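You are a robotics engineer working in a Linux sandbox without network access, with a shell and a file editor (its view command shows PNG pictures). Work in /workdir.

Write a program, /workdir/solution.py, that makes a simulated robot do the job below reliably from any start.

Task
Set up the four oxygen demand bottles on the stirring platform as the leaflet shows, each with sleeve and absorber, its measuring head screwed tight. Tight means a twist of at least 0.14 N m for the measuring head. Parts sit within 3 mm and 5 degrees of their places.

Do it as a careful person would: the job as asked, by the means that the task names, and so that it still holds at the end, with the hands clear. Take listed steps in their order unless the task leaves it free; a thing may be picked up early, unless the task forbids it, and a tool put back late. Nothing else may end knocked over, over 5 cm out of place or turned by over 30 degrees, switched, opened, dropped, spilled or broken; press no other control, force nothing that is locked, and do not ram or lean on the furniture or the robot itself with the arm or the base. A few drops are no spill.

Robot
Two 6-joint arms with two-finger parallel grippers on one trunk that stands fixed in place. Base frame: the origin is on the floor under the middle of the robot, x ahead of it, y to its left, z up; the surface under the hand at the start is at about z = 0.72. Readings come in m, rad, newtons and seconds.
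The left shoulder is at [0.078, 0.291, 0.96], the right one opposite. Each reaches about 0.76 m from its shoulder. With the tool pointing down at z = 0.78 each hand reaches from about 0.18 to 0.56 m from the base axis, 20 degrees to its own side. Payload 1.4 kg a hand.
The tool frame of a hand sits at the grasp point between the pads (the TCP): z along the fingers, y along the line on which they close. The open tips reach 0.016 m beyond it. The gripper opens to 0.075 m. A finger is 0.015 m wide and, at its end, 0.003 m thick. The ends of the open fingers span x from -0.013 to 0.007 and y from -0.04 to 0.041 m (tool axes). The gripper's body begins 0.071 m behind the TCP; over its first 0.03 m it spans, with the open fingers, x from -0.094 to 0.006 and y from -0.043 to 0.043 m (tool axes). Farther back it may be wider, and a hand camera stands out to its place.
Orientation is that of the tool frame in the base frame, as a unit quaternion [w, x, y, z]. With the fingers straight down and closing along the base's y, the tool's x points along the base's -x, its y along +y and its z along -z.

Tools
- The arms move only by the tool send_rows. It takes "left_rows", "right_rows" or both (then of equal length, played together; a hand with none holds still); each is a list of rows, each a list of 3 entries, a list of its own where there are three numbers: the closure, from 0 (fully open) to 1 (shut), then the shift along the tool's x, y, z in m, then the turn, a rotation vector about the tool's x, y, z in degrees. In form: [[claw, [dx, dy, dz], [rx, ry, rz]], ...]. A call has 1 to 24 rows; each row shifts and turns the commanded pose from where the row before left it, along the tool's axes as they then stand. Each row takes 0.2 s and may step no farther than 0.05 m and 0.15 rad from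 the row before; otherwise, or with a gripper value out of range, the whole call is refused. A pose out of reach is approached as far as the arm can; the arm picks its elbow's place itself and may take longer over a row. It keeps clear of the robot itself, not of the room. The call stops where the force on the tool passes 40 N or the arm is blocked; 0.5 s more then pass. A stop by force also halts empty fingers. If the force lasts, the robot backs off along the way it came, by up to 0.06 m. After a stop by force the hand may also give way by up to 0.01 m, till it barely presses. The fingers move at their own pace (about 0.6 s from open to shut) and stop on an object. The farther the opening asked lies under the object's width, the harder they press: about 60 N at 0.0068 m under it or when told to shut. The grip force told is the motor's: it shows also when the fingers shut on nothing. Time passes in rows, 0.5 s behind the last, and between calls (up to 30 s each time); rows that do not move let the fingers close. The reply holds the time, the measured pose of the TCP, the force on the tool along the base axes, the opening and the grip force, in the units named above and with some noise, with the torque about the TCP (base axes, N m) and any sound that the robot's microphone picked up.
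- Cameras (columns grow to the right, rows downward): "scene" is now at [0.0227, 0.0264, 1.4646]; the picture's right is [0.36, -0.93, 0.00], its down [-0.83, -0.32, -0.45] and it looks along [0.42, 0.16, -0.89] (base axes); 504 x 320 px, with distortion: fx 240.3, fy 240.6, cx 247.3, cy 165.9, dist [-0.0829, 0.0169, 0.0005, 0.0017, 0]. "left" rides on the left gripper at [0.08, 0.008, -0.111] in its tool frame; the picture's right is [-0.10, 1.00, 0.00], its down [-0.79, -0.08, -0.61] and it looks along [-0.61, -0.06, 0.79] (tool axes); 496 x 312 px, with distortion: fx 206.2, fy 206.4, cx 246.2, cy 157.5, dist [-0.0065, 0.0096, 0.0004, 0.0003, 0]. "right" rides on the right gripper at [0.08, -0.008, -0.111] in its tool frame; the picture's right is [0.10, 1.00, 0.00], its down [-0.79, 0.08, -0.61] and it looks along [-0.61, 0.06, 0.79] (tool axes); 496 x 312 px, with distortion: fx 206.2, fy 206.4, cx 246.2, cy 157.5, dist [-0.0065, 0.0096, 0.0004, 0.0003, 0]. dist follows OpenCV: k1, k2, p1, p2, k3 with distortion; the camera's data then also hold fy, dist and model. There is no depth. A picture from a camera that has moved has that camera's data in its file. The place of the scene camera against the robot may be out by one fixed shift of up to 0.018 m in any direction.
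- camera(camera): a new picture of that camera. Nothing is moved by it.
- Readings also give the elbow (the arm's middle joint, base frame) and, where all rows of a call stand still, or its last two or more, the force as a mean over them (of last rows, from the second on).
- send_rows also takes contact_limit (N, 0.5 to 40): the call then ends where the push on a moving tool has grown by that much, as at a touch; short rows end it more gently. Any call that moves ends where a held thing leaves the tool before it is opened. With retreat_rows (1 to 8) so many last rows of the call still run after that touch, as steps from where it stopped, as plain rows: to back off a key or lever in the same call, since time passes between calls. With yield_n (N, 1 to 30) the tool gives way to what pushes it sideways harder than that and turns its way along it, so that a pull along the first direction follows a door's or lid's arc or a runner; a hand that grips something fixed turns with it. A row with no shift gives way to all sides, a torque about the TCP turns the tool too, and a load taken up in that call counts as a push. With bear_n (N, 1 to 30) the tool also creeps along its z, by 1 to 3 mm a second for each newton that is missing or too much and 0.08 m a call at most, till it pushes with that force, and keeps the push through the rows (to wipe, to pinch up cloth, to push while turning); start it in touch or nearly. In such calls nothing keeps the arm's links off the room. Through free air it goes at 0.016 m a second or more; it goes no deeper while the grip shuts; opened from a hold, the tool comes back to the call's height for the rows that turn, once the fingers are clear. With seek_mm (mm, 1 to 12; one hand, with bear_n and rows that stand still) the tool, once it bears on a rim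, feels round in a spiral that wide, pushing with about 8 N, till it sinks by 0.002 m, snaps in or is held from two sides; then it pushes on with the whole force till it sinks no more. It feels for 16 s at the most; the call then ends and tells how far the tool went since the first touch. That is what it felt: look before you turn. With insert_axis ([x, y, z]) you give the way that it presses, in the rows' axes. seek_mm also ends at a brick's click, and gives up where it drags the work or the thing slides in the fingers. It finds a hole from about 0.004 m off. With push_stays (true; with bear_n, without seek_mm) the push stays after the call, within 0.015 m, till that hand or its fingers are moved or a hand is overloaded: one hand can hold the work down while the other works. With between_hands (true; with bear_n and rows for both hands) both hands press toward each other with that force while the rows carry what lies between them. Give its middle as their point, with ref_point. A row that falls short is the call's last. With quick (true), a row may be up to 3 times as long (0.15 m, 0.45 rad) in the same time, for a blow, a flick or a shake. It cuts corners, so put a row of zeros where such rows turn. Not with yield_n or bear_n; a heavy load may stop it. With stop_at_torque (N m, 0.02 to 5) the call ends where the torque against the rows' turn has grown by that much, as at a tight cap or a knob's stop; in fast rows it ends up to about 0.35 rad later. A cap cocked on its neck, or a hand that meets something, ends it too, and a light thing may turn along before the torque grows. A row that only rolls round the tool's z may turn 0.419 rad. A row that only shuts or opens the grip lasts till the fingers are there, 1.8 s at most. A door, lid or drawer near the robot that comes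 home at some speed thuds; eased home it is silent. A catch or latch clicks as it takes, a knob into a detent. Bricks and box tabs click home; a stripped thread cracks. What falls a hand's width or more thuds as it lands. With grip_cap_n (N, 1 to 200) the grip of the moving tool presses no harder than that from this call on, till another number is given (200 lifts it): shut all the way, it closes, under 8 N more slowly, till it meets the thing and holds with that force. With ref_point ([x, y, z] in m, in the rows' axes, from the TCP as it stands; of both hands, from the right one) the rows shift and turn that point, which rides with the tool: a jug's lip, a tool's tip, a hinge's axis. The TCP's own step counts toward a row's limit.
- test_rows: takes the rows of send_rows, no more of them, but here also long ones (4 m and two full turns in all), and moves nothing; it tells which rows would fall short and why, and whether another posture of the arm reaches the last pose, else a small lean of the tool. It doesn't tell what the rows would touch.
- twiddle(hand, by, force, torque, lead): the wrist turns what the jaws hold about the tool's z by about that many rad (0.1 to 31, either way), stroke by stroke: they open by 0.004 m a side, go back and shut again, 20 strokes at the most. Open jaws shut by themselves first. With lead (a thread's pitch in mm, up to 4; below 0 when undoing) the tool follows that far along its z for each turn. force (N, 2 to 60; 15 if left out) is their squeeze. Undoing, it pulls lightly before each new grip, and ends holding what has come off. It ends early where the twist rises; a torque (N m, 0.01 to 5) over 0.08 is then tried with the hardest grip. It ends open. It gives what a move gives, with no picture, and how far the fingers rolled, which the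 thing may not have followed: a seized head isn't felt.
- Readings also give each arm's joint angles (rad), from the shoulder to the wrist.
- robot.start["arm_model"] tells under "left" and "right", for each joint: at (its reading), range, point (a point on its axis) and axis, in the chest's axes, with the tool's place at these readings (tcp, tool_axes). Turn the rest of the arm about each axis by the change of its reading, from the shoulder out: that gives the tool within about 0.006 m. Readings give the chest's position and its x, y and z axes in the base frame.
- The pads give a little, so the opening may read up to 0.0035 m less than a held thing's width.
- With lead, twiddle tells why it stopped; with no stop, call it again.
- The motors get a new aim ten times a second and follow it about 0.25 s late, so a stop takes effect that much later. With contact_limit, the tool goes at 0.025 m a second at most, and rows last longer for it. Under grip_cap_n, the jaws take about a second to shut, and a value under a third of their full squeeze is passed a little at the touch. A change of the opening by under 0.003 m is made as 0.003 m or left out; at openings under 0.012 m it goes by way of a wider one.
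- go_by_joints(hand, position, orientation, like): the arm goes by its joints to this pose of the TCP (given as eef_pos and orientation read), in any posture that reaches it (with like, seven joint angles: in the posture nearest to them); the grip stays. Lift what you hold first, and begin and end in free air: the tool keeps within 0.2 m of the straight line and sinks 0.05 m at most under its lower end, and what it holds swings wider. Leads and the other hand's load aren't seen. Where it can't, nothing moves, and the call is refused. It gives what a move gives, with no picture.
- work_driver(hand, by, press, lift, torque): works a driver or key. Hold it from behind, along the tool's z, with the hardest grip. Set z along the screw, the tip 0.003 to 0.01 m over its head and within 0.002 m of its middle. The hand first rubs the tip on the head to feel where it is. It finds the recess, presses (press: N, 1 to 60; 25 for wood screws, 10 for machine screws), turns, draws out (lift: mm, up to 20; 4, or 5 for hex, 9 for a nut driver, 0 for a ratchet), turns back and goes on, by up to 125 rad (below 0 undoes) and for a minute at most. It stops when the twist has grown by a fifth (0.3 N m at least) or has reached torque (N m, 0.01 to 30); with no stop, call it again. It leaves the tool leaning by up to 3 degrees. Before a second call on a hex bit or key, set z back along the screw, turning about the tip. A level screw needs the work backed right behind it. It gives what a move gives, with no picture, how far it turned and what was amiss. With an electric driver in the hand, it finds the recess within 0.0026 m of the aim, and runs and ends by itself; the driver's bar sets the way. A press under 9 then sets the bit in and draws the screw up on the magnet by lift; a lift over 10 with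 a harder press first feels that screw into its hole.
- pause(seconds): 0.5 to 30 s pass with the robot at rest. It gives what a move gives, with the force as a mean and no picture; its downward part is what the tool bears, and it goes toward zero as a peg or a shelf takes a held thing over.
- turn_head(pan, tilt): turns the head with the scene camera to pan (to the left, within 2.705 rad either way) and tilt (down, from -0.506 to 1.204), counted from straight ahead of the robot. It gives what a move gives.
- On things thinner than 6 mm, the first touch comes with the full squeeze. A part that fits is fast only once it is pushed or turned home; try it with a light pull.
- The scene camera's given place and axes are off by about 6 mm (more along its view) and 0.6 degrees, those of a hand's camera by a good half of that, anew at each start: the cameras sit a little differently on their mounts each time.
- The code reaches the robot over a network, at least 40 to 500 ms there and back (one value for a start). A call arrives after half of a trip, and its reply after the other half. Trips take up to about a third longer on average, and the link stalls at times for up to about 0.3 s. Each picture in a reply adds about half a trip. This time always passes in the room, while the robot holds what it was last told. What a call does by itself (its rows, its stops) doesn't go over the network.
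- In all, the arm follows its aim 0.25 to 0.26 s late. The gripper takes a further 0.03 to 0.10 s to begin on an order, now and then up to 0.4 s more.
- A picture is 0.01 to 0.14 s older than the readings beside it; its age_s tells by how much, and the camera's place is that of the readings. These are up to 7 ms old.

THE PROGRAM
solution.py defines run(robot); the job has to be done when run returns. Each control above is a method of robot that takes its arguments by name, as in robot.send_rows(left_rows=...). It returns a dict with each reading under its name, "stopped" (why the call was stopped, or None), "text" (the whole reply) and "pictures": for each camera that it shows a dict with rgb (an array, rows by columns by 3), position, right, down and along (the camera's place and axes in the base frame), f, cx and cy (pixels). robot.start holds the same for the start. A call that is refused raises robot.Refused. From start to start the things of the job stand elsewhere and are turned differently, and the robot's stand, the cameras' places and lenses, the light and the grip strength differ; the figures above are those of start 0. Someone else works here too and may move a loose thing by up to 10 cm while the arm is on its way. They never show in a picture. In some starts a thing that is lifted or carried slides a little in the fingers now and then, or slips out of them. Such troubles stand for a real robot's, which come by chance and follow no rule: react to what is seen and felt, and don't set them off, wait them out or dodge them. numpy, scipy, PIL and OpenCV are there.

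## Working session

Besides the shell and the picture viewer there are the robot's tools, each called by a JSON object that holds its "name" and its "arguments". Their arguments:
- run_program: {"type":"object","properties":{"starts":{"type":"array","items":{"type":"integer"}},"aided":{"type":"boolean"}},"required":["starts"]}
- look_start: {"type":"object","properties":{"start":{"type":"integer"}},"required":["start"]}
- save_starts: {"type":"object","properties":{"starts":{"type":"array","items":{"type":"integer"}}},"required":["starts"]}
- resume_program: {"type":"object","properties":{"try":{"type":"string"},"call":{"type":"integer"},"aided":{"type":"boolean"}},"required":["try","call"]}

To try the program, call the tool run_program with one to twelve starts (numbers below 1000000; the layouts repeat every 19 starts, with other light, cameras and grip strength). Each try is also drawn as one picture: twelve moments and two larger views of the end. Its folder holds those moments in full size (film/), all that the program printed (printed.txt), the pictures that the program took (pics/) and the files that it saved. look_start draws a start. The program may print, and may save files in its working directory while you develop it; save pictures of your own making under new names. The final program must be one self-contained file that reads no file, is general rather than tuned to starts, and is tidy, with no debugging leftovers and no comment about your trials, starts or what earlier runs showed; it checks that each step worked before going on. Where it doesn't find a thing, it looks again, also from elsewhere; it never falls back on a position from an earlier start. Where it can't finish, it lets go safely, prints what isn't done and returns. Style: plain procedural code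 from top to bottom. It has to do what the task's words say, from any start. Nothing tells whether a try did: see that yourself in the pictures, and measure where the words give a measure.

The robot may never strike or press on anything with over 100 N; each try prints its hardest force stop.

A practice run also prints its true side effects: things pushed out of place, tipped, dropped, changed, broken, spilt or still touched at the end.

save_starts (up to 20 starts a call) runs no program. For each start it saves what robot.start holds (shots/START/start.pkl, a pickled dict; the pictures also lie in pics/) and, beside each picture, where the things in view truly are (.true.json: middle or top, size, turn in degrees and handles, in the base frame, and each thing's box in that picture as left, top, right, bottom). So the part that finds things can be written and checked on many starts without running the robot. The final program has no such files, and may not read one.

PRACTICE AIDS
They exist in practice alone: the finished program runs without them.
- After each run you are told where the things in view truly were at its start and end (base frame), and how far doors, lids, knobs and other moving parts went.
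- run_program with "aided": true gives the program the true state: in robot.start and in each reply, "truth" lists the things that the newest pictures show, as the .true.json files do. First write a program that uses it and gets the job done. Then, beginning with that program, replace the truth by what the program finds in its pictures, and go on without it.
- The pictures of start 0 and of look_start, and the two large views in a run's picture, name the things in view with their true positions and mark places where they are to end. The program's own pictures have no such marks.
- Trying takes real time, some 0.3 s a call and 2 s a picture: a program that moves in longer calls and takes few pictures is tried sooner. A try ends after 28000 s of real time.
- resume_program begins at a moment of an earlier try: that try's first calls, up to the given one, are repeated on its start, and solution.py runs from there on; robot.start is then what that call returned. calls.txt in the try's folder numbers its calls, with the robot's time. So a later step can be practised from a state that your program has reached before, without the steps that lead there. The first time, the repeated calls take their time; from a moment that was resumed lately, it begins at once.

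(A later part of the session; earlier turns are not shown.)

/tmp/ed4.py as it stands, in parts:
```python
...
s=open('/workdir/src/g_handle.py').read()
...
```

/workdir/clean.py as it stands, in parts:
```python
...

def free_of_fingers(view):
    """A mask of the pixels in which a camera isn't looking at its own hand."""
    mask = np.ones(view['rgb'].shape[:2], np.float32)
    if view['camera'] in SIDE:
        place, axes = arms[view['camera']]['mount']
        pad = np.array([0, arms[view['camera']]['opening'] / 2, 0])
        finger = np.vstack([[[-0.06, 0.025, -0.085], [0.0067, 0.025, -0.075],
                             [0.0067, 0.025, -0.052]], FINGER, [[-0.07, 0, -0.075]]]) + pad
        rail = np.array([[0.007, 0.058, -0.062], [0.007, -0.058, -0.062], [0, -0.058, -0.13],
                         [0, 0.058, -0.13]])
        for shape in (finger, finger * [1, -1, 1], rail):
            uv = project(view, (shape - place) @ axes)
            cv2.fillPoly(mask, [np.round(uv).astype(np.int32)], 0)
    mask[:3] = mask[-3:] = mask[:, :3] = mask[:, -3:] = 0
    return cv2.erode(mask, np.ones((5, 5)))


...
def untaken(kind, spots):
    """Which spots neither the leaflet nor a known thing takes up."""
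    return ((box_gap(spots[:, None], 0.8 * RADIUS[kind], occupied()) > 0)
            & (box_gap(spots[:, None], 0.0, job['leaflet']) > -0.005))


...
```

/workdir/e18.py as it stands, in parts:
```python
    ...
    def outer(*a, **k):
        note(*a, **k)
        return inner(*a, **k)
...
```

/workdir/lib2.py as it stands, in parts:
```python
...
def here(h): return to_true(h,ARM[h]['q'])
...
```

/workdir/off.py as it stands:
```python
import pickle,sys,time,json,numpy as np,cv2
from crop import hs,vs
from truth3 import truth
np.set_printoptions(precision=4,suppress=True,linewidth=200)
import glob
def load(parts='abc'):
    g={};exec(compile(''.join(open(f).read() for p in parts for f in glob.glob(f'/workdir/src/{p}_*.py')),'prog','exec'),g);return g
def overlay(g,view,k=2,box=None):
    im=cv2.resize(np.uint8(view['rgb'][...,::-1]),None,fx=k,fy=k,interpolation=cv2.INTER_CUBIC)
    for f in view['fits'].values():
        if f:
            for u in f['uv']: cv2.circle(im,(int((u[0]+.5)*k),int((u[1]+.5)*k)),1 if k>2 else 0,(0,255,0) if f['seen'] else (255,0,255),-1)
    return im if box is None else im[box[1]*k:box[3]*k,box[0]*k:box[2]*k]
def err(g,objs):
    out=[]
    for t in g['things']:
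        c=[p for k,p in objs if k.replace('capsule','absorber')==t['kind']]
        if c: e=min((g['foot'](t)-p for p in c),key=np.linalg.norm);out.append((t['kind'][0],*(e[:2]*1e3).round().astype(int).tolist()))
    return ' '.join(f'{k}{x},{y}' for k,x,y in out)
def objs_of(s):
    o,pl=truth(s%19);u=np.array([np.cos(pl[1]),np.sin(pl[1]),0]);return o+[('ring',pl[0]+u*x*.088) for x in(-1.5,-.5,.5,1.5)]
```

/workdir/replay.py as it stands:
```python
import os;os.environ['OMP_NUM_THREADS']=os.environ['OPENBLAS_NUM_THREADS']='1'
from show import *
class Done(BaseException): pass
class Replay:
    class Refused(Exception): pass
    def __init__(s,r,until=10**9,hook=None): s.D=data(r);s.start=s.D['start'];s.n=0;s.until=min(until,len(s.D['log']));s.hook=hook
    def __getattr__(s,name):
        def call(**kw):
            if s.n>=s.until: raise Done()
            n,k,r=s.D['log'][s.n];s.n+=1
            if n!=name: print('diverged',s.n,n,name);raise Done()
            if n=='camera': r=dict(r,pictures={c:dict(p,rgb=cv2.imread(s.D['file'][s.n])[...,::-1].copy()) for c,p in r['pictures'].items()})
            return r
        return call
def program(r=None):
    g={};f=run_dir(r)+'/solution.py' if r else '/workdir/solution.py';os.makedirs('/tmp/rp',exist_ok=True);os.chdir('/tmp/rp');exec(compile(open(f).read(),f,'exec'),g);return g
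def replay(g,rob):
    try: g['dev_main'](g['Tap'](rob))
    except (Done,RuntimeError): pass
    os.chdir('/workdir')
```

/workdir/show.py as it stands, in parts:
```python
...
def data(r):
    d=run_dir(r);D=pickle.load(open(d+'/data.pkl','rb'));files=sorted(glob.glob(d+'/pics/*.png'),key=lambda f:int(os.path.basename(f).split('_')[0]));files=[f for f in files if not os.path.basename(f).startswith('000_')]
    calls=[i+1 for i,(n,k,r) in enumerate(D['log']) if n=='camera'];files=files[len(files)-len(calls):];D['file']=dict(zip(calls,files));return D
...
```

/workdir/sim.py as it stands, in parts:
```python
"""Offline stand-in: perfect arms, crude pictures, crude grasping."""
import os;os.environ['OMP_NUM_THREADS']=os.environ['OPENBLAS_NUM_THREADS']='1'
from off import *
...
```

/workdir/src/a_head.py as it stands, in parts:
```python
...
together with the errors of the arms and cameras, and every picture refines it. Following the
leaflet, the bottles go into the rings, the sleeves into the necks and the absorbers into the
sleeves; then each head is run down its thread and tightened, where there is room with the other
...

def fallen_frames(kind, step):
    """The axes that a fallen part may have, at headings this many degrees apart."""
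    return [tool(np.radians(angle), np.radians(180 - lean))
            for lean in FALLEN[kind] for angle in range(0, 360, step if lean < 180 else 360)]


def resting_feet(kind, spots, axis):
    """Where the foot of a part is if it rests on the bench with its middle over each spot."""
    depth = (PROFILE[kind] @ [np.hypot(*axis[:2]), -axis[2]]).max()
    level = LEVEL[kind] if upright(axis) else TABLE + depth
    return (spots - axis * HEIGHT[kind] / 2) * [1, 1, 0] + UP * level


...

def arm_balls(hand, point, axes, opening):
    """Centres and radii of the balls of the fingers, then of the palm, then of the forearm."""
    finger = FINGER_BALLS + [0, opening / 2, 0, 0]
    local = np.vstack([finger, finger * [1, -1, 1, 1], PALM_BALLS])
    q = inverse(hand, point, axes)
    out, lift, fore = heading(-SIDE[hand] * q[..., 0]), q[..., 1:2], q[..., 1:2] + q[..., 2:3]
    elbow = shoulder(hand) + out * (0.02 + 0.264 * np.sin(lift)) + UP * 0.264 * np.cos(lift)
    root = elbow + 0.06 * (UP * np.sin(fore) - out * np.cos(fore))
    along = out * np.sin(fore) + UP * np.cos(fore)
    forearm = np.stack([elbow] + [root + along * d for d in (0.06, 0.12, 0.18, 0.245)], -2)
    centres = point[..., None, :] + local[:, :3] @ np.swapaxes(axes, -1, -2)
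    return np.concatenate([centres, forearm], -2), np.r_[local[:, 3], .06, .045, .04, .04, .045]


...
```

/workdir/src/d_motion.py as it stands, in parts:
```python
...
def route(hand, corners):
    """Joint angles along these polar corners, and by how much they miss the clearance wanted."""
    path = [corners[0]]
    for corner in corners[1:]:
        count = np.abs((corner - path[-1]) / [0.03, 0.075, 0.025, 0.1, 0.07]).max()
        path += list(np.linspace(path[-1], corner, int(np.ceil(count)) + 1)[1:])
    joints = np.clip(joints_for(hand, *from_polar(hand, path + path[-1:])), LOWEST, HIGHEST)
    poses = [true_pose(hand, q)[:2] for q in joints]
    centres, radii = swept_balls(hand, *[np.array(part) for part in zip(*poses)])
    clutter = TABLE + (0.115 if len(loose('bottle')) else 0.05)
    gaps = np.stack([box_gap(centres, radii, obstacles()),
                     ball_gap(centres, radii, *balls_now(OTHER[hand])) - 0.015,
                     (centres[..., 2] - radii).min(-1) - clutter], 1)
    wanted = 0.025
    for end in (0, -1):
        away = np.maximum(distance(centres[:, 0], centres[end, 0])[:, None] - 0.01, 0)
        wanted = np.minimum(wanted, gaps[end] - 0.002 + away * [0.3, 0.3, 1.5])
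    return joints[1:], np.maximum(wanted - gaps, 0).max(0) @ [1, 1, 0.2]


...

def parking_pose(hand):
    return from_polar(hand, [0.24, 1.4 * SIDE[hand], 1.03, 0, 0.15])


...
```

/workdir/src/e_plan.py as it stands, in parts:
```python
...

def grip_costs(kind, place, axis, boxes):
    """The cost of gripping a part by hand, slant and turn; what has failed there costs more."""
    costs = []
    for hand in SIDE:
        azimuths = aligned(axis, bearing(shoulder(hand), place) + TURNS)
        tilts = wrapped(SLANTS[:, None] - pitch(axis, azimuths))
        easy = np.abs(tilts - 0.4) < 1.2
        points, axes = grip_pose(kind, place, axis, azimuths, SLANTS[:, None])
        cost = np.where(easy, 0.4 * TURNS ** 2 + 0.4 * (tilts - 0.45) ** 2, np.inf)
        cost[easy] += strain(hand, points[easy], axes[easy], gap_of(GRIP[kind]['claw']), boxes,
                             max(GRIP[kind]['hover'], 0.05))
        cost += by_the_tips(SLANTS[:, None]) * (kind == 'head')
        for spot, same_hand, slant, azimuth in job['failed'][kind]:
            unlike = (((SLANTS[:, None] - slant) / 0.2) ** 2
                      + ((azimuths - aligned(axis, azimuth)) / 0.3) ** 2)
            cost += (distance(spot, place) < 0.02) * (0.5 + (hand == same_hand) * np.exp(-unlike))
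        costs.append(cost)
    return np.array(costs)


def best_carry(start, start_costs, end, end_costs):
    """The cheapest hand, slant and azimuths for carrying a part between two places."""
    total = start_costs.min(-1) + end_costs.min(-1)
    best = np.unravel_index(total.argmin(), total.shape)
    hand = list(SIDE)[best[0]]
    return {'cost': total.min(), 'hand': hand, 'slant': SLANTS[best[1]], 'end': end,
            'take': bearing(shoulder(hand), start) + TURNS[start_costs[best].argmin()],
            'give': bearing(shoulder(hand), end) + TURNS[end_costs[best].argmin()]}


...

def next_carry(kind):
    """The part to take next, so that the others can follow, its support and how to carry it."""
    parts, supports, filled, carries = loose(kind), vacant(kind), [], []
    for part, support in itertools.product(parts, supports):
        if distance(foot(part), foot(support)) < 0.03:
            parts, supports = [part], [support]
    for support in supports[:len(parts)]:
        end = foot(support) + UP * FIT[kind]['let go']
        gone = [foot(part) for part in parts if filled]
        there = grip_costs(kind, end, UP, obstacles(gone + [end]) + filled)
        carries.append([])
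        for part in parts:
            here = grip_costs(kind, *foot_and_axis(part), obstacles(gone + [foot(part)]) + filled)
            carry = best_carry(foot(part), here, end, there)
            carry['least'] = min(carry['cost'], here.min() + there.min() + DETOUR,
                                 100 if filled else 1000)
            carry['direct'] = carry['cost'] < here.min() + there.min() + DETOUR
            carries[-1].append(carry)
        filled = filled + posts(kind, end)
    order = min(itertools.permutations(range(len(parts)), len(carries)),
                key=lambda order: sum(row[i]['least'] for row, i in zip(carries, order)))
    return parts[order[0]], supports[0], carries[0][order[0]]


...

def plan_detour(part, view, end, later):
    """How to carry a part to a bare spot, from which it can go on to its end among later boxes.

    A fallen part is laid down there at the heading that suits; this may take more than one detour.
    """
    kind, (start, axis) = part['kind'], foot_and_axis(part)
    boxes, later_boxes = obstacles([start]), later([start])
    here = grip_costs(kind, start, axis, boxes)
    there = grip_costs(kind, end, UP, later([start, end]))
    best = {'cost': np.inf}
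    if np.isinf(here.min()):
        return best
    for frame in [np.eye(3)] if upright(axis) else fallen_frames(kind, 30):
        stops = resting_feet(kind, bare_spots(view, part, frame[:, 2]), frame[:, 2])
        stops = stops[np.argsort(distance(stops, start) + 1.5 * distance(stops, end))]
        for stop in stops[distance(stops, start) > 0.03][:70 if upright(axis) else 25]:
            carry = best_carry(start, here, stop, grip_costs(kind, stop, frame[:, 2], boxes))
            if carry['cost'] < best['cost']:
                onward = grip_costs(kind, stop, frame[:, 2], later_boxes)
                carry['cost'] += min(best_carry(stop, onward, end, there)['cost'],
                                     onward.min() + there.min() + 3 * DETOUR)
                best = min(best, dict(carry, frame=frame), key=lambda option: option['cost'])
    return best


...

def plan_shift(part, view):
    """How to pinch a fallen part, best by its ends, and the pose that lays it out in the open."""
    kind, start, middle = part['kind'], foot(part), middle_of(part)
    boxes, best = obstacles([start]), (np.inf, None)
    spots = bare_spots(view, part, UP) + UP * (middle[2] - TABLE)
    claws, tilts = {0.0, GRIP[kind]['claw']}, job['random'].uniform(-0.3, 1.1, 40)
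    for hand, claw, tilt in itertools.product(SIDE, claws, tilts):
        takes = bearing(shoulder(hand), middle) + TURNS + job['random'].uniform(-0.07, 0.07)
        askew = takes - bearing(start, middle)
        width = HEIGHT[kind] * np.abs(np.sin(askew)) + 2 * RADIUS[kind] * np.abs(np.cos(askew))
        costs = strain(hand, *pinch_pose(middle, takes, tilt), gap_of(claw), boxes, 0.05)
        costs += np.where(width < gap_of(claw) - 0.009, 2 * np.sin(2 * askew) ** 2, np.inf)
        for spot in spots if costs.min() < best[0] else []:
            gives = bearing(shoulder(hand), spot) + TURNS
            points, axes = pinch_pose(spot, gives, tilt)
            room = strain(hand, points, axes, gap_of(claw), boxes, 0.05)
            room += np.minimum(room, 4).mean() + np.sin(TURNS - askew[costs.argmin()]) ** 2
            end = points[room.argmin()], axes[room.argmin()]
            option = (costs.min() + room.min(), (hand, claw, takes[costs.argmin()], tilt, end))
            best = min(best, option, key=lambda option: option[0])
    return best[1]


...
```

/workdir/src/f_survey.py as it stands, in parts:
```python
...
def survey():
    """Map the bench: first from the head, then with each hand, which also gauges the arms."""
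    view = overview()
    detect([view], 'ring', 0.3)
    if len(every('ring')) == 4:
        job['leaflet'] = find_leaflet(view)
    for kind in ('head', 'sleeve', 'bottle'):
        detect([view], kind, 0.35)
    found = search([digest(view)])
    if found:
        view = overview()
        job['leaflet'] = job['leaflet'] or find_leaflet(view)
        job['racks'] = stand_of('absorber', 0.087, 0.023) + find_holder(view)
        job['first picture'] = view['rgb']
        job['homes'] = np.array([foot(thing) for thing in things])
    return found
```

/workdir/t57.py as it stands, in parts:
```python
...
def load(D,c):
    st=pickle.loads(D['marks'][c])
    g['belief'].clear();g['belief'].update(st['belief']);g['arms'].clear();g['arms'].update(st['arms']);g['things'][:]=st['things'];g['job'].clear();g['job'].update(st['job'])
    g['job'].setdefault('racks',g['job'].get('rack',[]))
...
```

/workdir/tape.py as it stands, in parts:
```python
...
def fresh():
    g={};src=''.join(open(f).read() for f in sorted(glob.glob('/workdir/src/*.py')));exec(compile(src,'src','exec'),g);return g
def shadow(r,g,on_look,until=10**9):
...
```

View /workdir/v/x.png

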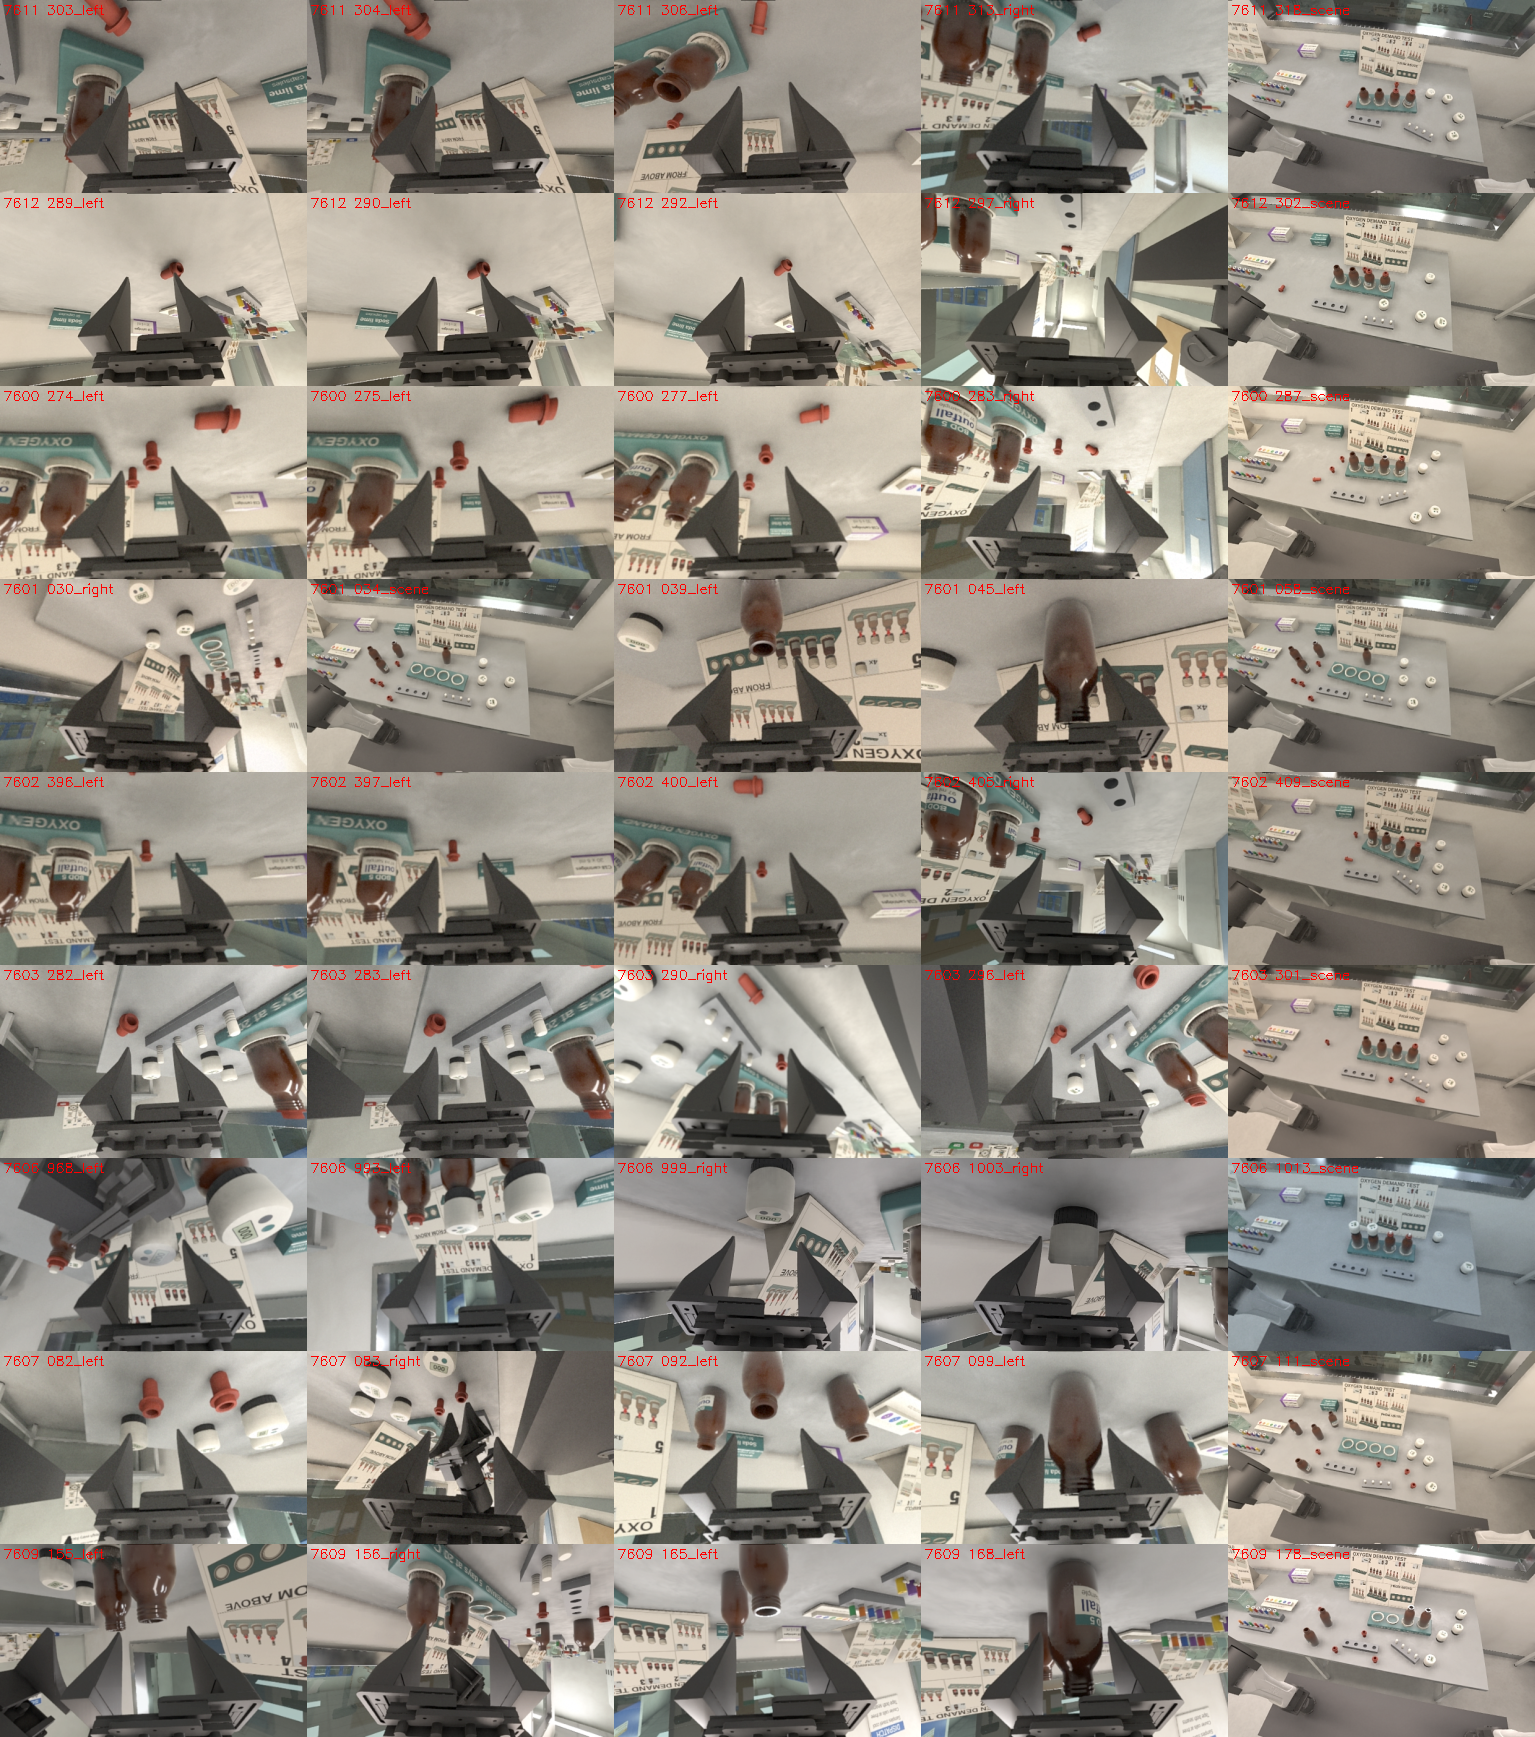

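```bash
cd /workdir && for s in 5721:323 5759:239; do S=${s%:*}; N=${s#*:}; awk -v n=$N '{k=substr($1,2)+0; if (k>n-14 && k<n+3) print}' runs/047_start$S/dev.txt | cut -c1-190; python3 - <<EOF
import pickle,numpy as np
d=pickle.load(open('/workdir/runs/047_start$S/data.pkl','rb'));log=d['log']
for i in range($N-12,$N+1):
    n,k,r=log[i];T=[(np.round(x['centre'],3).tolist(),x['tilt']) for x in r.get('truth') or [] if x['name']=='rubber sleeve' and x['centre'][2]<.8]
    print(i+1,n,round(r['time_s'],1),'L',r['left_eef_pos'],'R',r['right_eef_pos'],T)
EOF
done; cat t58.py
```

```text
#310 lower True [2.0, -1.4, 2.9]
#311 lower True [0.5, 0.4, 3.1]
#311 let_go 0.018 4.0
#315 look right ok r1 r2 r3 h4 s9 s11 b12 b13 b14 b15
#316 look left ok r0 r3 h4 h5 h6 h7 s9 b12 b13 b14 a16 a17
#316 seated True s9 [0.6, -0.3, -0.0] [0. 0.] TRUE 0.839 0
#316 CARRY s8 [0.437  0.4131 0.7201] b14 left [ 40.  17. -27.] 0.2
#322 look left ok r1 r2 S8 s10 s11 b12 b15
#323 look left ok r1 r2 S8 s10 s11 b12 b15
#323 close_in False left s8 [0.1, -4.1, 47.5]
#323 take False s8 open 0.0511 0.1
#323 RECOVER s8
#325 look left ok r1 r2 S8 s11 b12 b15
312 send_rows 486.9 L [0.5105, 0.0299, 0.9312] R [0.5795, -0.0652, 0.8958] [([0.699, 0.316, 0.743], 0), ([0.567, 0.334, 0.743], 0), ([0.444, 0.403, 0.743], 0)]
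313 send_rows 488.0 L [0.5106, 0.0298, 0.9312] R [0.5795, -0.0653, 0.8957] [([0.699, 0.316, 0.743], 0), ([0.567, 0.334, 0.743], 0), ([0.444, 0.403, 0.743], 0)]
314 send_rows 490.2 L [0.5106, 0.0298, 0.9312] R [0.5804, -0.0657, 0.9423] [([0.699, 0.316, 0.743], 0), ([0.567, 0.334, 0.743], 0), ([0.444, 0.403, 0.743], 0)]
#226 lower True [-0.9, 1.7, -0.4]
#227 lower True [-0.8, -0.4, 1.5]
#227 let_go 0.0551 54.9
#231 look left ok b12 b13 b14 b15
#232 look right ok r0 r1 r2 s9 s10 s11 b12 b14 b15
#232 seated True b15 [-0.2, 0.2, 0.0] [0. 0.] TRUE 0.748 0
#232 CARRY s8 [0.477  0.0718 0.72  ] b13 right [36. 42. 24.] 0.3
#238 look right ok r0 r1 r2 r3 S8 s9 s10 s11 b12 b13 b14 b15 a19
#239 look right ok r0 r1 r2 r3 S8! s9 s10 s11 b12 b13 b14 b15 a19
#239 close_in False right s8 [2.7, -0.3, 47.8]
#239 take False s8 open 0.0509 0.0
#239 RECOVER s8
228 send_rows 352.7 L [0.6325, 0.1879, 0.8407] R [0.5256, 0.0878, 0.8814] [([0.699, 0.316, 0.743], 0), ([0.567, 0.334, 0.743], 0), ([0.444, 0.403, 0.743], 0), ([0.477, 0.071, 0.743], 0)]
229 send_rows 353.8 L [0.6326, 0.1883, 0.841] R [0.5256, 0.0878, 0.8814] [([0.699, 0.316, 0.743], 0), ([0.567, 0.334, 0.743], 0), ([0.444, 0.403, 0.743], 0), ([0.477, 0.071, 0.743], 0)]
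230 send_rows 356.7 L [0.6319, 0.188, 0.9166] R [0.5257, 0.0876, 0.8813] [([0.699, 0.316, 0.743], 0), ([0.567, 0.334, 0.743], 0), ([0.444, 0.403, 0.743], 0), ([0.477, 0.071, 0.743], 0)]
from replay import *
import sys
np.set_printoptions(precision=4,suppress=True,linewidth=200)
r=sys.argv[1];cs=list(map(int,sys.argv[2:]))
g=program(r)
class R2(Replay):
    def __getattr__(s,name):
        f=Replay.__getattr__(s,name)
        def call(**kw):
            t0=[x[2]['time_s'] for x in s.D['log'][max(s.n-3,0):s.n] if 'time_s' in x[2]]
            rep=f(**kw)
            if s.n in cs and name=='send_rows':
                h='left' if 'left_rows' in kw else 'right';rows=kw[h+'_rows'];P,A,_=g['forward'](h,g['arms'][h]['aim'])
                print('#',s.n,h,len(rows),'rows, took',round(rep['time_s']-t0[-1],2),'from aim',P,'z',A[:,2])
                for i,(c,d,w) in enumerate(rows):
                    P=P+A@d;A=A@g['rotation'](np.radians(w))
                    if len(rows)<13: print('   ',i+1,P,A[:,2])
                print('   measured',rep[h+'_eef_pos'],g['forward'](h,np.delete(rep[h+'_joint angles'],2))[1][:,2],[l[:400] for l in rep['text'].split('\n') if 'short' in l or 'command' in l])
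            return rep
        return call
replay(g,R2(r,max(cs)))Traceback (most recent call last):
  File "<stdin>", line 5, in <module>
KeyError: 'time_s'
Traceback (most recent call last):
  File "<stdin>", line 5, in <module>
KeyError: 'time_s'
```

```bash
cd /workdir && cat > t72.py <<'EOF'
"""Least gap between the hand and the true sleeve along the rows that led to a failed approach."""
from replay import *
import sys
np.set_printoptions(precision=3,suppress=True,linewidth=200)
r,lo,hi=sys.argv[1],int(sys.argv[2]),int(sys.argv[3]);S=np.array(eval(sys.argv[4]))
g=program(r)
class R2(Replay):
    def __getattr__(s,name):
        f=Replay.__getattr__(s,name)
        def call(**kw):
            rep=f(**kw)
            if lo<=s.n and name=='send_rows':
                h='left' if 'left_rows' in kw else 'right';rows=kw[h+'_rows'];P,A,_=g['forward'](h,g['arms'][h]['aim']);out=[]
                for c,d,w in rows:
                    P=P+A@d;A=A@g['rotation'](np.radians(w))
                    p,a,_=g['true_pose'](h,g['inverse'](h,P,A));c,rad=g['arm_balls'](h,p,a,g['arms'][h]['opening'])
                    out.append(round(1e3*g['box_gap'](c,rad,g['posts']('sleeve',np.r_[S,.72]))))
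                print('#',s.n,h,'gap mm',out,'end',rep[h+'_eef_pos'])
            if lo<=s.n and name=='camera':
                print('#',s.n,kw,[(np.round(x['centre'],3).tolist(),x['tilt']) for x in rep.get('truth') or [] if x['name']=='rubber sleeve' and x['centre'][2]<.8])
            return rep
        return call
replay(g,R2(r,hi))
EOF
(timeout 550 python3 t72.py 047_start5721 315 326 "[.444,.403]" 2>&1 | tail -14) & (timeout 550 python3 t72.py 047_start5759 231 242 "[.477,.071]" > /tmp/b.txt 2>&1); wait; echo; tail -14 /tmp/b.txt
```

```text
recover b15 197; # 315 {'camera': 'right'} [([0.699, 0.316, 0.743], 0), ([0.567, 0.334, 0.743], 0), ([0.444, 0.403, 0.743], 0)]
# 316 {'camera': 'left'} [([0.699, 0.316, 0.743], 0), ([0.567, 0.334, 0.743], 0), ([0.444, 0.403, 0.743], 0)]
# 317 right gap mm [486, 508, 529, 549, 568, 586, 604, 622, 656, 689, 721, 751, 779, 806, 831, 844, 851, 856, 860, 864, 866, 866, 866, 865] end [0.2174, -0.5698, 1.0095]
# 318 right gap mm [863, 861, 857, 852, 847, 847] end [0.1018, -0.5442, 1.0286]
# 320 left gap mm [262] end [0.5123, 0.0277, 0.9332]
# 321 left gap mm [249, 237, 224, 212, 190, 171, 156, 142, 110, 80, 56, 43, 33, 33] end [0.4414, 0.4037, 0.8218]
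# 322 {'camera': 'left'} [([0.699, 0.316, 0.743], 0), ([0.567, 0.334, 0.743], 0), ([0.359, 0.35, 0.733], 81)]
# 323 {'camera': 'left'} [([0.699, 0.316, 0.743], 0), ([0.567, 0.334, 0.743], 0), ([0.359, 0.35, 0.733], 81)]
recover s8 323; # 324 left gap mm [39, 45, 49, 53, 56, 59, 61, 63, 68, 72, 81, 90, 99, 99] end [0.4142, 0.4015, 0.8799]
# 325 {'camera': 'left'} [([0.699, 0.316, 0.743], 0), ([0.567, 0.334, 0.743], 0), ([0.359, 0.35, 0.733], 81)]
# 326 left gap mm [114, 130, 149, 171, 193, 217, 241, 264, 287, 309, 331, 352, 373, 392, 411, 411] end [0.0975, 0.5485, 1.0274]

# 231 {'camera': 'left'} [([0.699, 0.316, 0.743], 0), ([0.567, 0.334, 0.743], 0), ([0.444, 0.403, 0.743], 0), ([0.477, 0.071, 0.743], 0)]
# 232 {'camera': 'right'} [([0.699, 0.316, 0.743], 0), ([0.567, 0.334, 0.743], 0), ([0.444, 0.403, 0.743], 0), ([0.477, 0.071, 0.743], 0)]
# 233 left gap mm [205, 215, 227, 239, 252, 264, 277, 290, 303, 316, 329, 341, 366, 393, 416, 438, 459, 479, 498, 516, 532, 547, 561, 574] end [0.1953, 0.5897, 1.0078]
# 234 left gap mm [585, 589, 589, 588, 588] end [0.0972, 0.5576, 1.0277]
# 236 right gap mm [102] end [0.5259, 0.0873, 0.8811]
# 237 right gap mm [73, 48, 25, 25] end [0.4789, 0.0739, 0.8149]
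# 238 {'camera': 'right'} [([0.699, 0.316, 0.743], 0), ([0.567, 0.334, 0.743], 0), ([0.444, 0.403, 0.743], 0), ([0.513, 0.145, 0.733], 81)]
# 239 {'camera': 'right'} [([0.699, 0.316, 0.743], 0), ([0.567, 0.334, 0.743], 0), ([0.444, 0.403, 0.743], 0), ([0.513, 0.145, 0.733], 81)]
recover s8 239; # 240 right gap mm [42, 60, 73, 87, 103, 118, 135, 151, 168, 184, 201, 218, 235, 252, 269, 286, 320, 355, 373, 390, 384, 385, 387, 391] end [0.2823, -0.1985, 1.0275]
# 241 right gap mm [396, 403, 412, 422, 433, 445, 459, 472, 487, 502, 517, 533, 549, 565, 581, 597, 612, 628, 643, 646, 646, 647, 648, 649] end [0.1201, -0.5321, 1.0277]
# 242 right gap mm [651, 651] end [0.1035, -0.535, 1.0272]
```

```bash
cd /workdir && cat t57.py; echo ------; tail -15 t57.log; echo ------; head -c 1500 t43.py; tail -5 t43.log; ls runs | sed 's/_start.*//' | uniq -c | tail -8
```

```text
from replay import *
import glob,pickle,sys,time
np.set_printoptions(precision=3,suppress=True,linewidth=200)
g=program();os.chdir('/workdir')
def load(D,c):
    st=pickle.loads(D['marks'][c])
    g['belief'].clear();g['belief'].update(st['belief']);g['arms'].clear();g['arms'].update(st['arms']);g['things'][:]=st['things'];g['job'].clear();g['job'].update(st['job'])
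    g['job'].setdefault('racks',g['job'].get('rack',[]))
def nominal(hand,P,A):
    return g['forward'](hand,g['joints_for'](hand,P,A))[:2]
def gaps(head,plan):
    hand,grip,start,end,hold=plan;holder=g['OTHER'][hand];out=[]
    for nom in(0,1):
        f=(lambda h,P,A:nominal(h,P,A)) if nom else (lambda h,P,A:(P,A))
        hb=g['arm_balls'](holder,*f(holder,*g['holding_pose'](head['on'],*hold)),.055);res=[]
        for az,z in[(start,.035),(start,.017),(start,0),((start+end)/2,0),(end,0),(end,.035)]:
            P,A=g['turning_pose'](head,az,*grip);c,r=g['arm_balls'](hand,*f(hand,P+g['UP']*z,A),.06)
            res.append((g['ball_gap'](c,r,*hb),g['ball_gap'](c[47:48],r[47:48],*hb)))
        res=np.array(res)*1e3
        out.append('all %3d cam %s'%(res[:,0].min(),res[:,1].round().astype(int)))
    return out
if __name__=='__main__':
  for d in sorted(glob.glob('runs/043*')+glob.glob('runs/039*')):
    r=os.path.basename(d);D=data(r)
    for c in D['marks'] or []:
        load(D,c)
        hs=[h for h in g['every']('head') if h['on'] and 'tight' not in h]
        if hs:
            head=hs[0];g['belief']['mean'][head['at'][2]]-=0.008
            t=time.time();p=g['plan_tightening'](head,[])
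            if not p: print(r,c,'NONE',g['foot'](head)[:2]);continue
            print(r[4:],c,g['foot'](head)[:2],p[0][0],p[1][2],np.degrees([p[1][0],*p[2:4],*p[4]]).round().astype(int),*gaps(head,p),round(time.time()-t,1),'NEXT',(lambda p:(p[0][0],p[1][2],np.degrees([p[1][0],*p[2:4],*p[4]]).round().astype(int)))(g['plan_tightening'](head,[p])))
------
start5711 742 [0.4532 0.0912] l 0.005 [ 15 -28 -52   5  82] all  20 cam [ 70  59  50  67  75 105] all  16 cam [ 82  72  57  65  75 103] 0.8 NEXT ('r', 0.005, array([30, 69, 45, 12, 82]))
start5711 930 [0.4646 0.0025] r 0.005 [25 61 37  4 82] all  17 cam [94 80 68 58 40 55] all   4 cam [80 72 67 43 20 40] 0.8 NEXT ('l', 0.005, array([ 20, -20, -44,   5,  78]))
start5711 1107 [ 0.4741 -0.0838] l 0.005 [ 40 -59 -83  68  78] all  16 cam [141 135 131 143 153 163] all  25 cam [150 144 139 147 154 172] 0.8 NEXT ('l', 0.005, array([ 40, -59, -83,  52,  78]))
start5713 546 [0.4031 0.3007] r 0.005 [ 70  76  52 -64  74] all   4 cam [126 118 112 107 102 110] all  13 cam [132 124 117 109 101 112] 0.5 NEXT ('l', 0.005, array([ 5, 24,  0, 12, 82]))
start5713 710 [0.3933 0.2131] l 0.005 [ -5   9 -15   1  78] all  26 cam [79 65 53 52 55 81] all   8 cam [60 44 31 29 31 60] 0.6 NEXT ('l', 0.005, array([ -5,   1, -23,  -7,  78]))
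start5713 868 [0.3856 0.1262] l 0.005 [-10  28   4   5  74] all  16 cam [81 67 56 52 50 75] all   4 cam [64 50 37 31 28 56] 1.0 NEXT ('r', 0.005, array([30, 53, 29,  4, 74]))
start5713 1043 [0.3765 0.0384] l 0.005 [  30  -88 -112   79   78] all  23 cam [175 168 162 169 164 177] all  12 cam [168 160 154 159 157 172] 1.3 NEXT ('l', 0.005, array([-5, 64, 40, 47, 74]))
start5714 540 [0.404  0.3381] r 0.005 [ 70  78  54 -42  82] all   4 cam [117 110 104  99  90  96] all   8 cam [110 103  96  89  81  87] 0.5 NEXT ('l', 0.005, array([ 5, 30,  6, 22, 82]))
start5714 695 [0.409  0.2502] l 0.005 [  5   8 -16   2  78] all  23 cam [55 41 28 28 35 61] all  26 cam [51 39 29 29 36 56] 0.5 NEXT ('l', 0.005, array([ 5, 16, -8, 10, 78]))
start5714 915 [0.4117 0.1637] l 0.005 [ 0 19 -5  5 74] all  20 cam [56 42 30 26 28 54] all  21 cam [53 42 32 28 30 52] 0.8 NEXT ('l', 0.005, array([  0,  11, -13,  -3,  74]))
start5714 1082 [0.4148 0.0759] l 0.005 [  35  -80 -104   87   78] all  24 cam [175 168 164 170 165 176] all  13 cam [166 160 149 153 149 166] 1.2 NEXT ('l', 0.005, array([  30,  -88, -112,   63,   78]))
start5715 607 [0.5085 0.1757] l 0.005 [ 10   9 -15  -1  82] all  28 cam [58 44 31 28 34 61] all  22 cam [51 37 26 23 28 52] 0.9 NEXT ('r', 0.005, array([ 60,  79,  55, -64,  78]))
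start5715 792 [0.5137 0.0877] l 0.005 [ 20 -25 -49   1  82] all  20 cam [52 40 31 54 66 92] all  18 cam [48 38 30 46 55 83] 0.8 NEXT ('r', 0.005, array([40, 57, 33,  7, 82]))
start5715 957 [ 0.5172 -0.0009] r 0.005 [30 57 33  6 82] all  17 cam [82 69 58 48 22 36] all  15 cam [75 62 52 42 24 36] 0.8 NEXT ('l', 0.005, array([ 30, -25, -49,   1,  82]))
start5715 1166 [ 0.5213 -0.0897] r 0.005 [25 57 33  8 82] all  19 cam [84 73 61 47 22 41] all  14 cam [80 66 54 45 23 39] 1.2 NEXT ('l', 0.005, array([ 45, -48, -72,  73,  78]))
------
# pickle the state at each search for lost parts in recorded runs
from replay import *
def prepare(r):
    g=program(r);rob=Replay(r);inner=g['detect'];truth={}
    def det(views,kind,least,again=False,fewest=1):
        if again:
            job={k:v for k,v in g['job'].items() if k not in('robot','scores')}
            vs_=[{k:v for k,v in x.items() if k not in ('maps','fits')} for x in views]
            for x in vs_: x['rgb']=x['rgb'].astype(np.uint8)
            job['overview']=vs_[0]
            seen=[x for n,k,rr in rob.D['log'][max(rob.n-40,0):rob.n] for x in rr.get('truth') or [] if any(w in x['name'] for w in ('bottle','sleeve','capsule','measuring'))]
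            pickle.dump(dict(belief=g['belief'],arms=g['arms'],things=g['things'],job=job,views=vs_,kind=kind,truth=seen,fewest=fewest),open('/workdir/fall/%s_%d_%s_%d.pkl'%(r,rob.n,kind,fewest),'wb'))
        return inner(views,kind,least,again,fewest)
    g['detect']=det;g['print']=lambda *a,**k:None
    try: replay(g,rob)
    except SystemError: pass
if __name__=='__main__':
    from multiprocessing import Pool
    Pool(2).map(prepare,sys.argv[1:],1)
      1 042
     10 043
      1 044
      1 045
     12 046
     10 047
     10 048
     10 049
```

```bash
cd /workdir && cat > t73.py <<'EOF'
"""Planning only: what becomes of a sleeve that is moved and topples."""
import os;os.environ['OMP_NUM_THREADS']=os.environ['OPENBLAS_NUM_THREADS']='1'
import sys,glob,pickle,time,cv2,numpy as np
np.set_printoptions(precision=3,suppress=True,linewidth=200)
g={};exec(''.join(open(f).read() for f in sorted(glob.glob('/workdir/src/*.py'))),g)
from show import data
UP=g['UP']
def load(D,c):
    st=pickle.loads(D['marks'][c])
    for k in('belief','arms','job'): g[k].clear();g[k].update(st[k])
    g['things'][:]=st['things'];g['job'].setdefault('racks',g['job'].get('rack',[]))
    for h in g['SIDE']: g['arms'][h]['q']=g['inverse'](h,*g['parking_pose'](h))
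    v=dict(st['overview'],rgb=g['job']['first picture']);v['free']=g['free_of_fingers'](v);g['job']['overview']=v
    return v
def put(t,place,frame): g['rest_at'](t,place,frame,[.001]*4,np.zeros((3,len(g['belief']['mean']))))
def outcome(view,part,kind):
    steps=''
    for _ in range(4):
        sup=g['vacant'](kind)[0];end=g['foot'](sup)+UP*g['FIT'][kind]['let go']
        there=g['grip_costs'](kind,end,UP,g['obstacles']([end]));here=g['grip_costs'](kind,*g['foot_and_axis'](part),g['obstacles']([g['foot'](part)]))
        c=g['best_carry'](g['foot'](part),here,end,there)
        if c['cost']<here.min()+there.min()+g['DETOUR']: return steps+'D',c['cost']
        c=g['plan_detour'](part,view,end,g['obstacles'])
        if not np.isfinite(c['cost']): return steps+('S' if g['plan_shift'](part,view) else 'X'),0
        put(part,c['end'],c['frame']);steps+='d'
    return steps+'X',0
def cases(r,kind,n,seed=0):
    D=data(r);rng=np.random.default_rng([seed,int(r[-4:])]);marks=[]
    for c in D['marks'] or []:
        load(D,c)
        if g['loose'](kind) and len(g['every'](kind))==4 and not g['vacant']({'sleeve':'bottle','head':'absorber'}[kind]) and all(t['frame'][2,2]>.9 for t in g['things']): marks.append(c)
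    for c in marks[:4]:
        load(D,c);i=[t is g['next_carry'](kind)[0] for t in g['things']].index(True) if 0 else None
        p=g['next_carry'](kind)[0];i=[t is p for t in g['things']].index(True)
        for _ in range(n):
            view=load(D,c);part=g['things'][i];home=g['foot'](part)
            for _ in range(100):
                spot=home+g['heading'](np.array(rng.uniform(0,7)))*rng.uniform(.05,.1)
                frame=g['fallen_frames'](kind,1)[rng.integers(360)] if kind=='sleeve' else np.eye(3)
                place=g['resting_feet'](kind,spot,frame[:,2]);pts=place+np.outer([0,.5,1],frame[:,2])*g['HEIGHT'][kind]
                boxes=g['job']['leaflet']+g['job']['racks']+g['occupied']([home])
                if spot[0]>.19 and g['box_gap'](pts*[1,1,0]+UP*.72,g['RADIUS'][kind],boxes)>0.002: break
            put(part,place,frame);yield view,part,c,spot,frame,g['box_gap'](pts*[1,1,0]+UP*.72,g['RADIUS'][kind],boxes)
def one(r):
    for view,part,c,spot,frame,gap in cases(r,KIND,N):
        t=time.time();o,cost=outcome(view,part,KIND)
        print(r,int(r[-4:])%19,c,o,round(cost,1),spot[:2],round(np.degrees(np.arctan2(frame[1,2],frame[0,2]))),'gap',round(gap*1e3),round(time.time()-t,1),flush=True)
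if __name__=='__main__':
    KIND,N=sys.argv[1],int(sys.argv[2]);R={}
    for d in sorted(glob.glob('runs/039*')+glob.glob('runs/04[367]*')):
        if os.path.exists(d+'/data.pkl') and 'Done' in open(d+'/printed.txt').read(): R[int(d[-4:])%19]=os.path.basename(d)
    print(R,flush=True)
    from multiprocessing import Pool
    Pool(2).map(one,list(R.values()),1)
EOF
timeout 560 python3 t73.py sleeve 2 > t73.log 2>&1; head -1 t73.log; tail -n +2 t73.log | awk '{print $4}' | sort | uniq -c; grep -E " d*[XS] " t73.log; tail -3 t73.log
```

```text
{5: '043_start5705', 7: '043_start5707', 11: '043_start5711', 13: '043_start5713', 14: '043_start5714', 15: '043_start5715', 0: '046_start5719', 3: '046_start5722', 4: '046_start5723', 6: '046_start5725', 8: '046_start5727', 10: '046_start5729', 16: '046_start5735', 17: '046_start5736', 18: '046_start5737', 1: '047_start5758', 2: '047_start5759', 9: '047_start5766', 12: '047_start5750'}
     66 D
     17 S
      3 X
     40 dD
043_start5705 5 256 S 0 [0.606  0.2819] -163 gap 15 1.2
043_start5707 7 188 S 0 [ 0.4353 -0.047 ] 173 gap 13 2.5
043_start5705 5 256 S 0 [0.6283 0.3906] 94 gap 21 1.4
043_start5705 5 291 S 0 [0.7306 0.4569] -78 gap 54 0.5
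043_start5713 13 189 S 0 [0.3068 0.2606] 79 gap 18 1.1
043_start5713 13 189 X 0 [0.1965 0.2243] 6 gap 31 0.5
043_start5714 14 178 S 0 [0.2723 0.3206] 137 gap 8 1.9
043_start5713 13 268 S 0 [0.5924 0.4616] 37 gap 13 1.4
046_start5722 3 222 S 0 [0.3424 0.0499] -135 gap 13 2.7
046_start5719 0 289 S 0 [0.6607 0.3467] 38 gap 21 0.9
046_start5723 4 181 X 0 [0.2027 0.0663] 19 gap 65 0.8
046_start5723 4 181 X 0 [0.2016 0.0871] -29 gap 69 0.8
046_start5723 4 291 S 0 [ 0.2678 -0.1961] 13 gap 15 2.0
046_start5727 8 333 S 0 [0.2135 0.2344] -87 gap 166 0.8
046_start5735 16 173 S 0 [0.2567 0.0547] 80 gap 11 1.0
046_start5736 17 181 S 0 [0.2025 0.0015] -135 gap 28 1.1
046_start5736 17 223 S 0 [ 0.416  -0.1948] 17 gap 7 1.8
046_start5736 17 223 S 0 [ 0.3974 -0.2018] -146 gap 6 2.4
046_start5737 18 276 S 0 [0.279  0.4148] 167 gap 35 2.1
047_start5758 1 235 S 0 [0.3003 0.4676] 8 gap 2 1.6
047_start5758 1 322 D 2.4 [0.3774 0.6511] -13 gap 191 0.1
047_start5758 1 322 D 1.4 [0.3205 0.5574] -11 gap 89 0.1
046_start5737 18 276 dD 1.4 [0.3068 0.3769] 43 gap 8 19.5
```

```bash
cd /workdir; for f in e19 e20 e21 e22 e23 e24 e25; do echo "== $f $(wc -l < $f.py)"; head -c 420 $f.py; echo; done; grep -l SHIFT runs/*/dev.txt | while read f; do echo $f $(grep -c SHIFT $f) $(tail -2 ${f%dev.txt}printed.txt | cut -c1-100); done
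```

```text
== e19 36


def dev_main(robot):
    wake_up(robot)
    R = np.radians
    rng = np.random.default_rng(1)
    out = {}
    for hand, polar in (('left', (0.42, -0.3, 0.98, 0, 0.5)), ('right', (0.3, 0.2, 0.98, 0.3, 0.3))):
        park(OTHER[hand])
        travel(hand, *from_polar(hand, polar))
        arm = arms[hand]
        home = arm['aim'].copy()
        rec = lambda key: out.setdefault((hand, key), []).append(np.degrees([a
== e20 27


def dev_main(robot):
    robot = robot.robot
    wake_up(robot)
    rng = np.random.default_rng(1)
    out = []
    for hand in SIDE:
        park(OTHER[hand])
        travel(hand, *from_polar(hand, (0.33, 0, 0.98, 0, 0.2)))
        n = 0
        while n < (600 if hand == 'left' else 200):
            polar = np.array([rng.uniform(0.08, 0.42), rng.uniform(-1.5, 1.0) * SIDE[hand], rng.uniform(0.765, 0.92), rng.unifo
== e21 29


def restore(robot, run, call):
    S = pickle.loads(pickle.load(open('/workdir/runs/%s/data.pkl' % run, 'rb'))['marks'][call])
    belief.update(S['belief']); arms.update(S['arms']); things[:] = S['things']; job.update(S['job'], robot=robot)
    job['overview'] = S['overview']
    DEV['n'] = max(int(t['tag'][1:]) for t in things)
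    take_readings(robot.start)


def dev_main(robot):
    restore(robot, '026_start3',
== e22 38


def topple(part, lean, angle, rise=0.0):
    kind = part['kind']; start, axis = foot_and_axis(part)
    frame = tool(np.radians(angle), np.radians(180 - lean))
    here = grip_costs(kind, start, axis, obstacles([start]))
    spots = bare_spots(overview(), part, frame[:, 2])
    spots = spots[np.argsort(distance(spots, start))[:60]]
    best = min((dict(best_carry(start, here, stop, grip_costs(kind, stop, frame[:, 2
== e23 21


def restore(robot, run, call):
    S = pickle.loads(pickle.load(open('/workdir/runs/%s/data.pkl' % run, 'rb'))['marks'][call])
    belief.update(S['belief']); arms.update(S['arms']); things[:] = S['things']; job.update(S['job'], robot=robot)
    job['overview'] = S['overview']
    for arm in arms.values():
        arm.setdefault('adrift', False)
    if 'rack' not in job:
        p = job['homes'][np.abs(job['homes']
== e24 48


def topple(part, frames, onward=None, rise=0.0):
    kind = part['kind']; start, axis = foot_and_axis(part)
    boxes = obstacles([start])
    here = grip_costs(kind, start, axis, boxes)
    view, options = overview(), []
    for frame in frames:
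        spots = bare_spots(view, part, frame[:, 2])
        spots = spots[np.argsort(distance(spots, DEV['goal']))[:25]]
        for stop in resting_feet(kind, spots, fram
== e25 33


def dev_main(robot):
    wake_up(robot)
    for sync in (0, 1, 0, 1):
        travel('left', *from_polar('left', [0.4, 0.6, 1.0, 0, 0.3]))
        a = arms['left']
        play('left', [a['aim'] + [0.15, 0, 0, 0, 0, 0]])
        if sync:
            go_home('right')
        else:
            take_readings(robot.pause(seconds=1))
        out = []
        for _ in range(4):
            out.append((spare_lead('left') 
runs/045_start5712/dev.txt 1 search v 26; [] calls 1030 cpu 46
```

```bash
cd /workdir && cat e24.py; grep -B2 -A22 SHIFT runs/045_start5712/dev.txt | grep -v look | cut -c1-170
```

```text
def topple(part, frames, onward=None, rise=0.0):
    kind = part['kind']; start, axis = foot_and_axis(part)
    boxes = obstacles([start])
    here = grip_costs(kind, start, axis, boxes)
    view, options = overview(), []
    for frame in frames:
        spots = bare_spots(view, part, frame[:, 2])
        spots = spots[np.argsort(distance(spots, DEV['goal']))[:25]]
        for stop in resting_feet(kind, spots, frame[:, 2]) + UP * rise:
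            there = grip_costs(kind, stop, frame[:, 2], boxes)
            c = dict(best_carry(start, here, stop, there), frame=frame)
            if onward is not None and np.isfinite(c['cost']):
                end = resting_feet(kind, stop + frame[:, 2] * HEIGHT[kind] / 2, onward[:, 2])
                c['cost'] += best_carry(stop, there, end, grip_costs(kind, end, onward[:, 2], boxes))['cost']
            c['cost'] += 15 * distance(stop, DEV['goal'])
            options.append(c)
    best = min(options, key=lambda c: c['cost'], default={'cost': np.inf})
    ok = np.isfinite(best['cost']) and carry_out(part, None, best)
    say('TOPPLED', ok, kind, best.get('frame', np.eye(3))[:, 2].round(2), best['cost'])
    return ok


plain_fill = fill


def fill(kind):
    if kind == 'head' and not DEV.get('toppled'):
        DEV['toppled'] = True
        frames = fallen_frames('head', 30)
        for part in sorted(loose('head'), key=lambda t: distance(foot(t), np.array([0.4, -0.15, 0])))[:2]:
            DEV['goal'] = foot(part)
            for _ in range(2):
                if any(t is part for t in things) and upright(part['frame'][:, 2]):
                    topple(part, frames[:-1], frames[-1])
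            for _ in range(2):
                if any(t is part for t in things) and abs(part['frame'][2, 2]) < 0.5:
                    topple(part, frames[-1:])
        for t in [t for t in things if not upright(t['frame'][:, 2])]:
            forget(t)
        mark()
        print('marked', len(DEV['log']), end='; ')
        return
    return plain_fill(kind)


DEV['most'] = 7
#5 SHIFT s20 ('left', array([ 6., 31.]), array([0.4671, 0.5702, 0.7398]), array([114.,  31.]))
#14 close_in True left s20 [-0.2, -0.2, -1.3]
#46 fit sleeve 0.99 [0.466 0.571 0.733] [0.8  0.58 0.17]
#53 fit sleeve 1.02 [0.466 0.571 0.733] [0.8  0.58 0.17]
#53 CARRY s21 [0.4474 0.558  0.7291] b13 left [ 88.  34. -43.] 3.2
#80 close_in True left s21 [0.9, -0.3, -0.1]
#82 take True s21 open 0.0301 6.0
```

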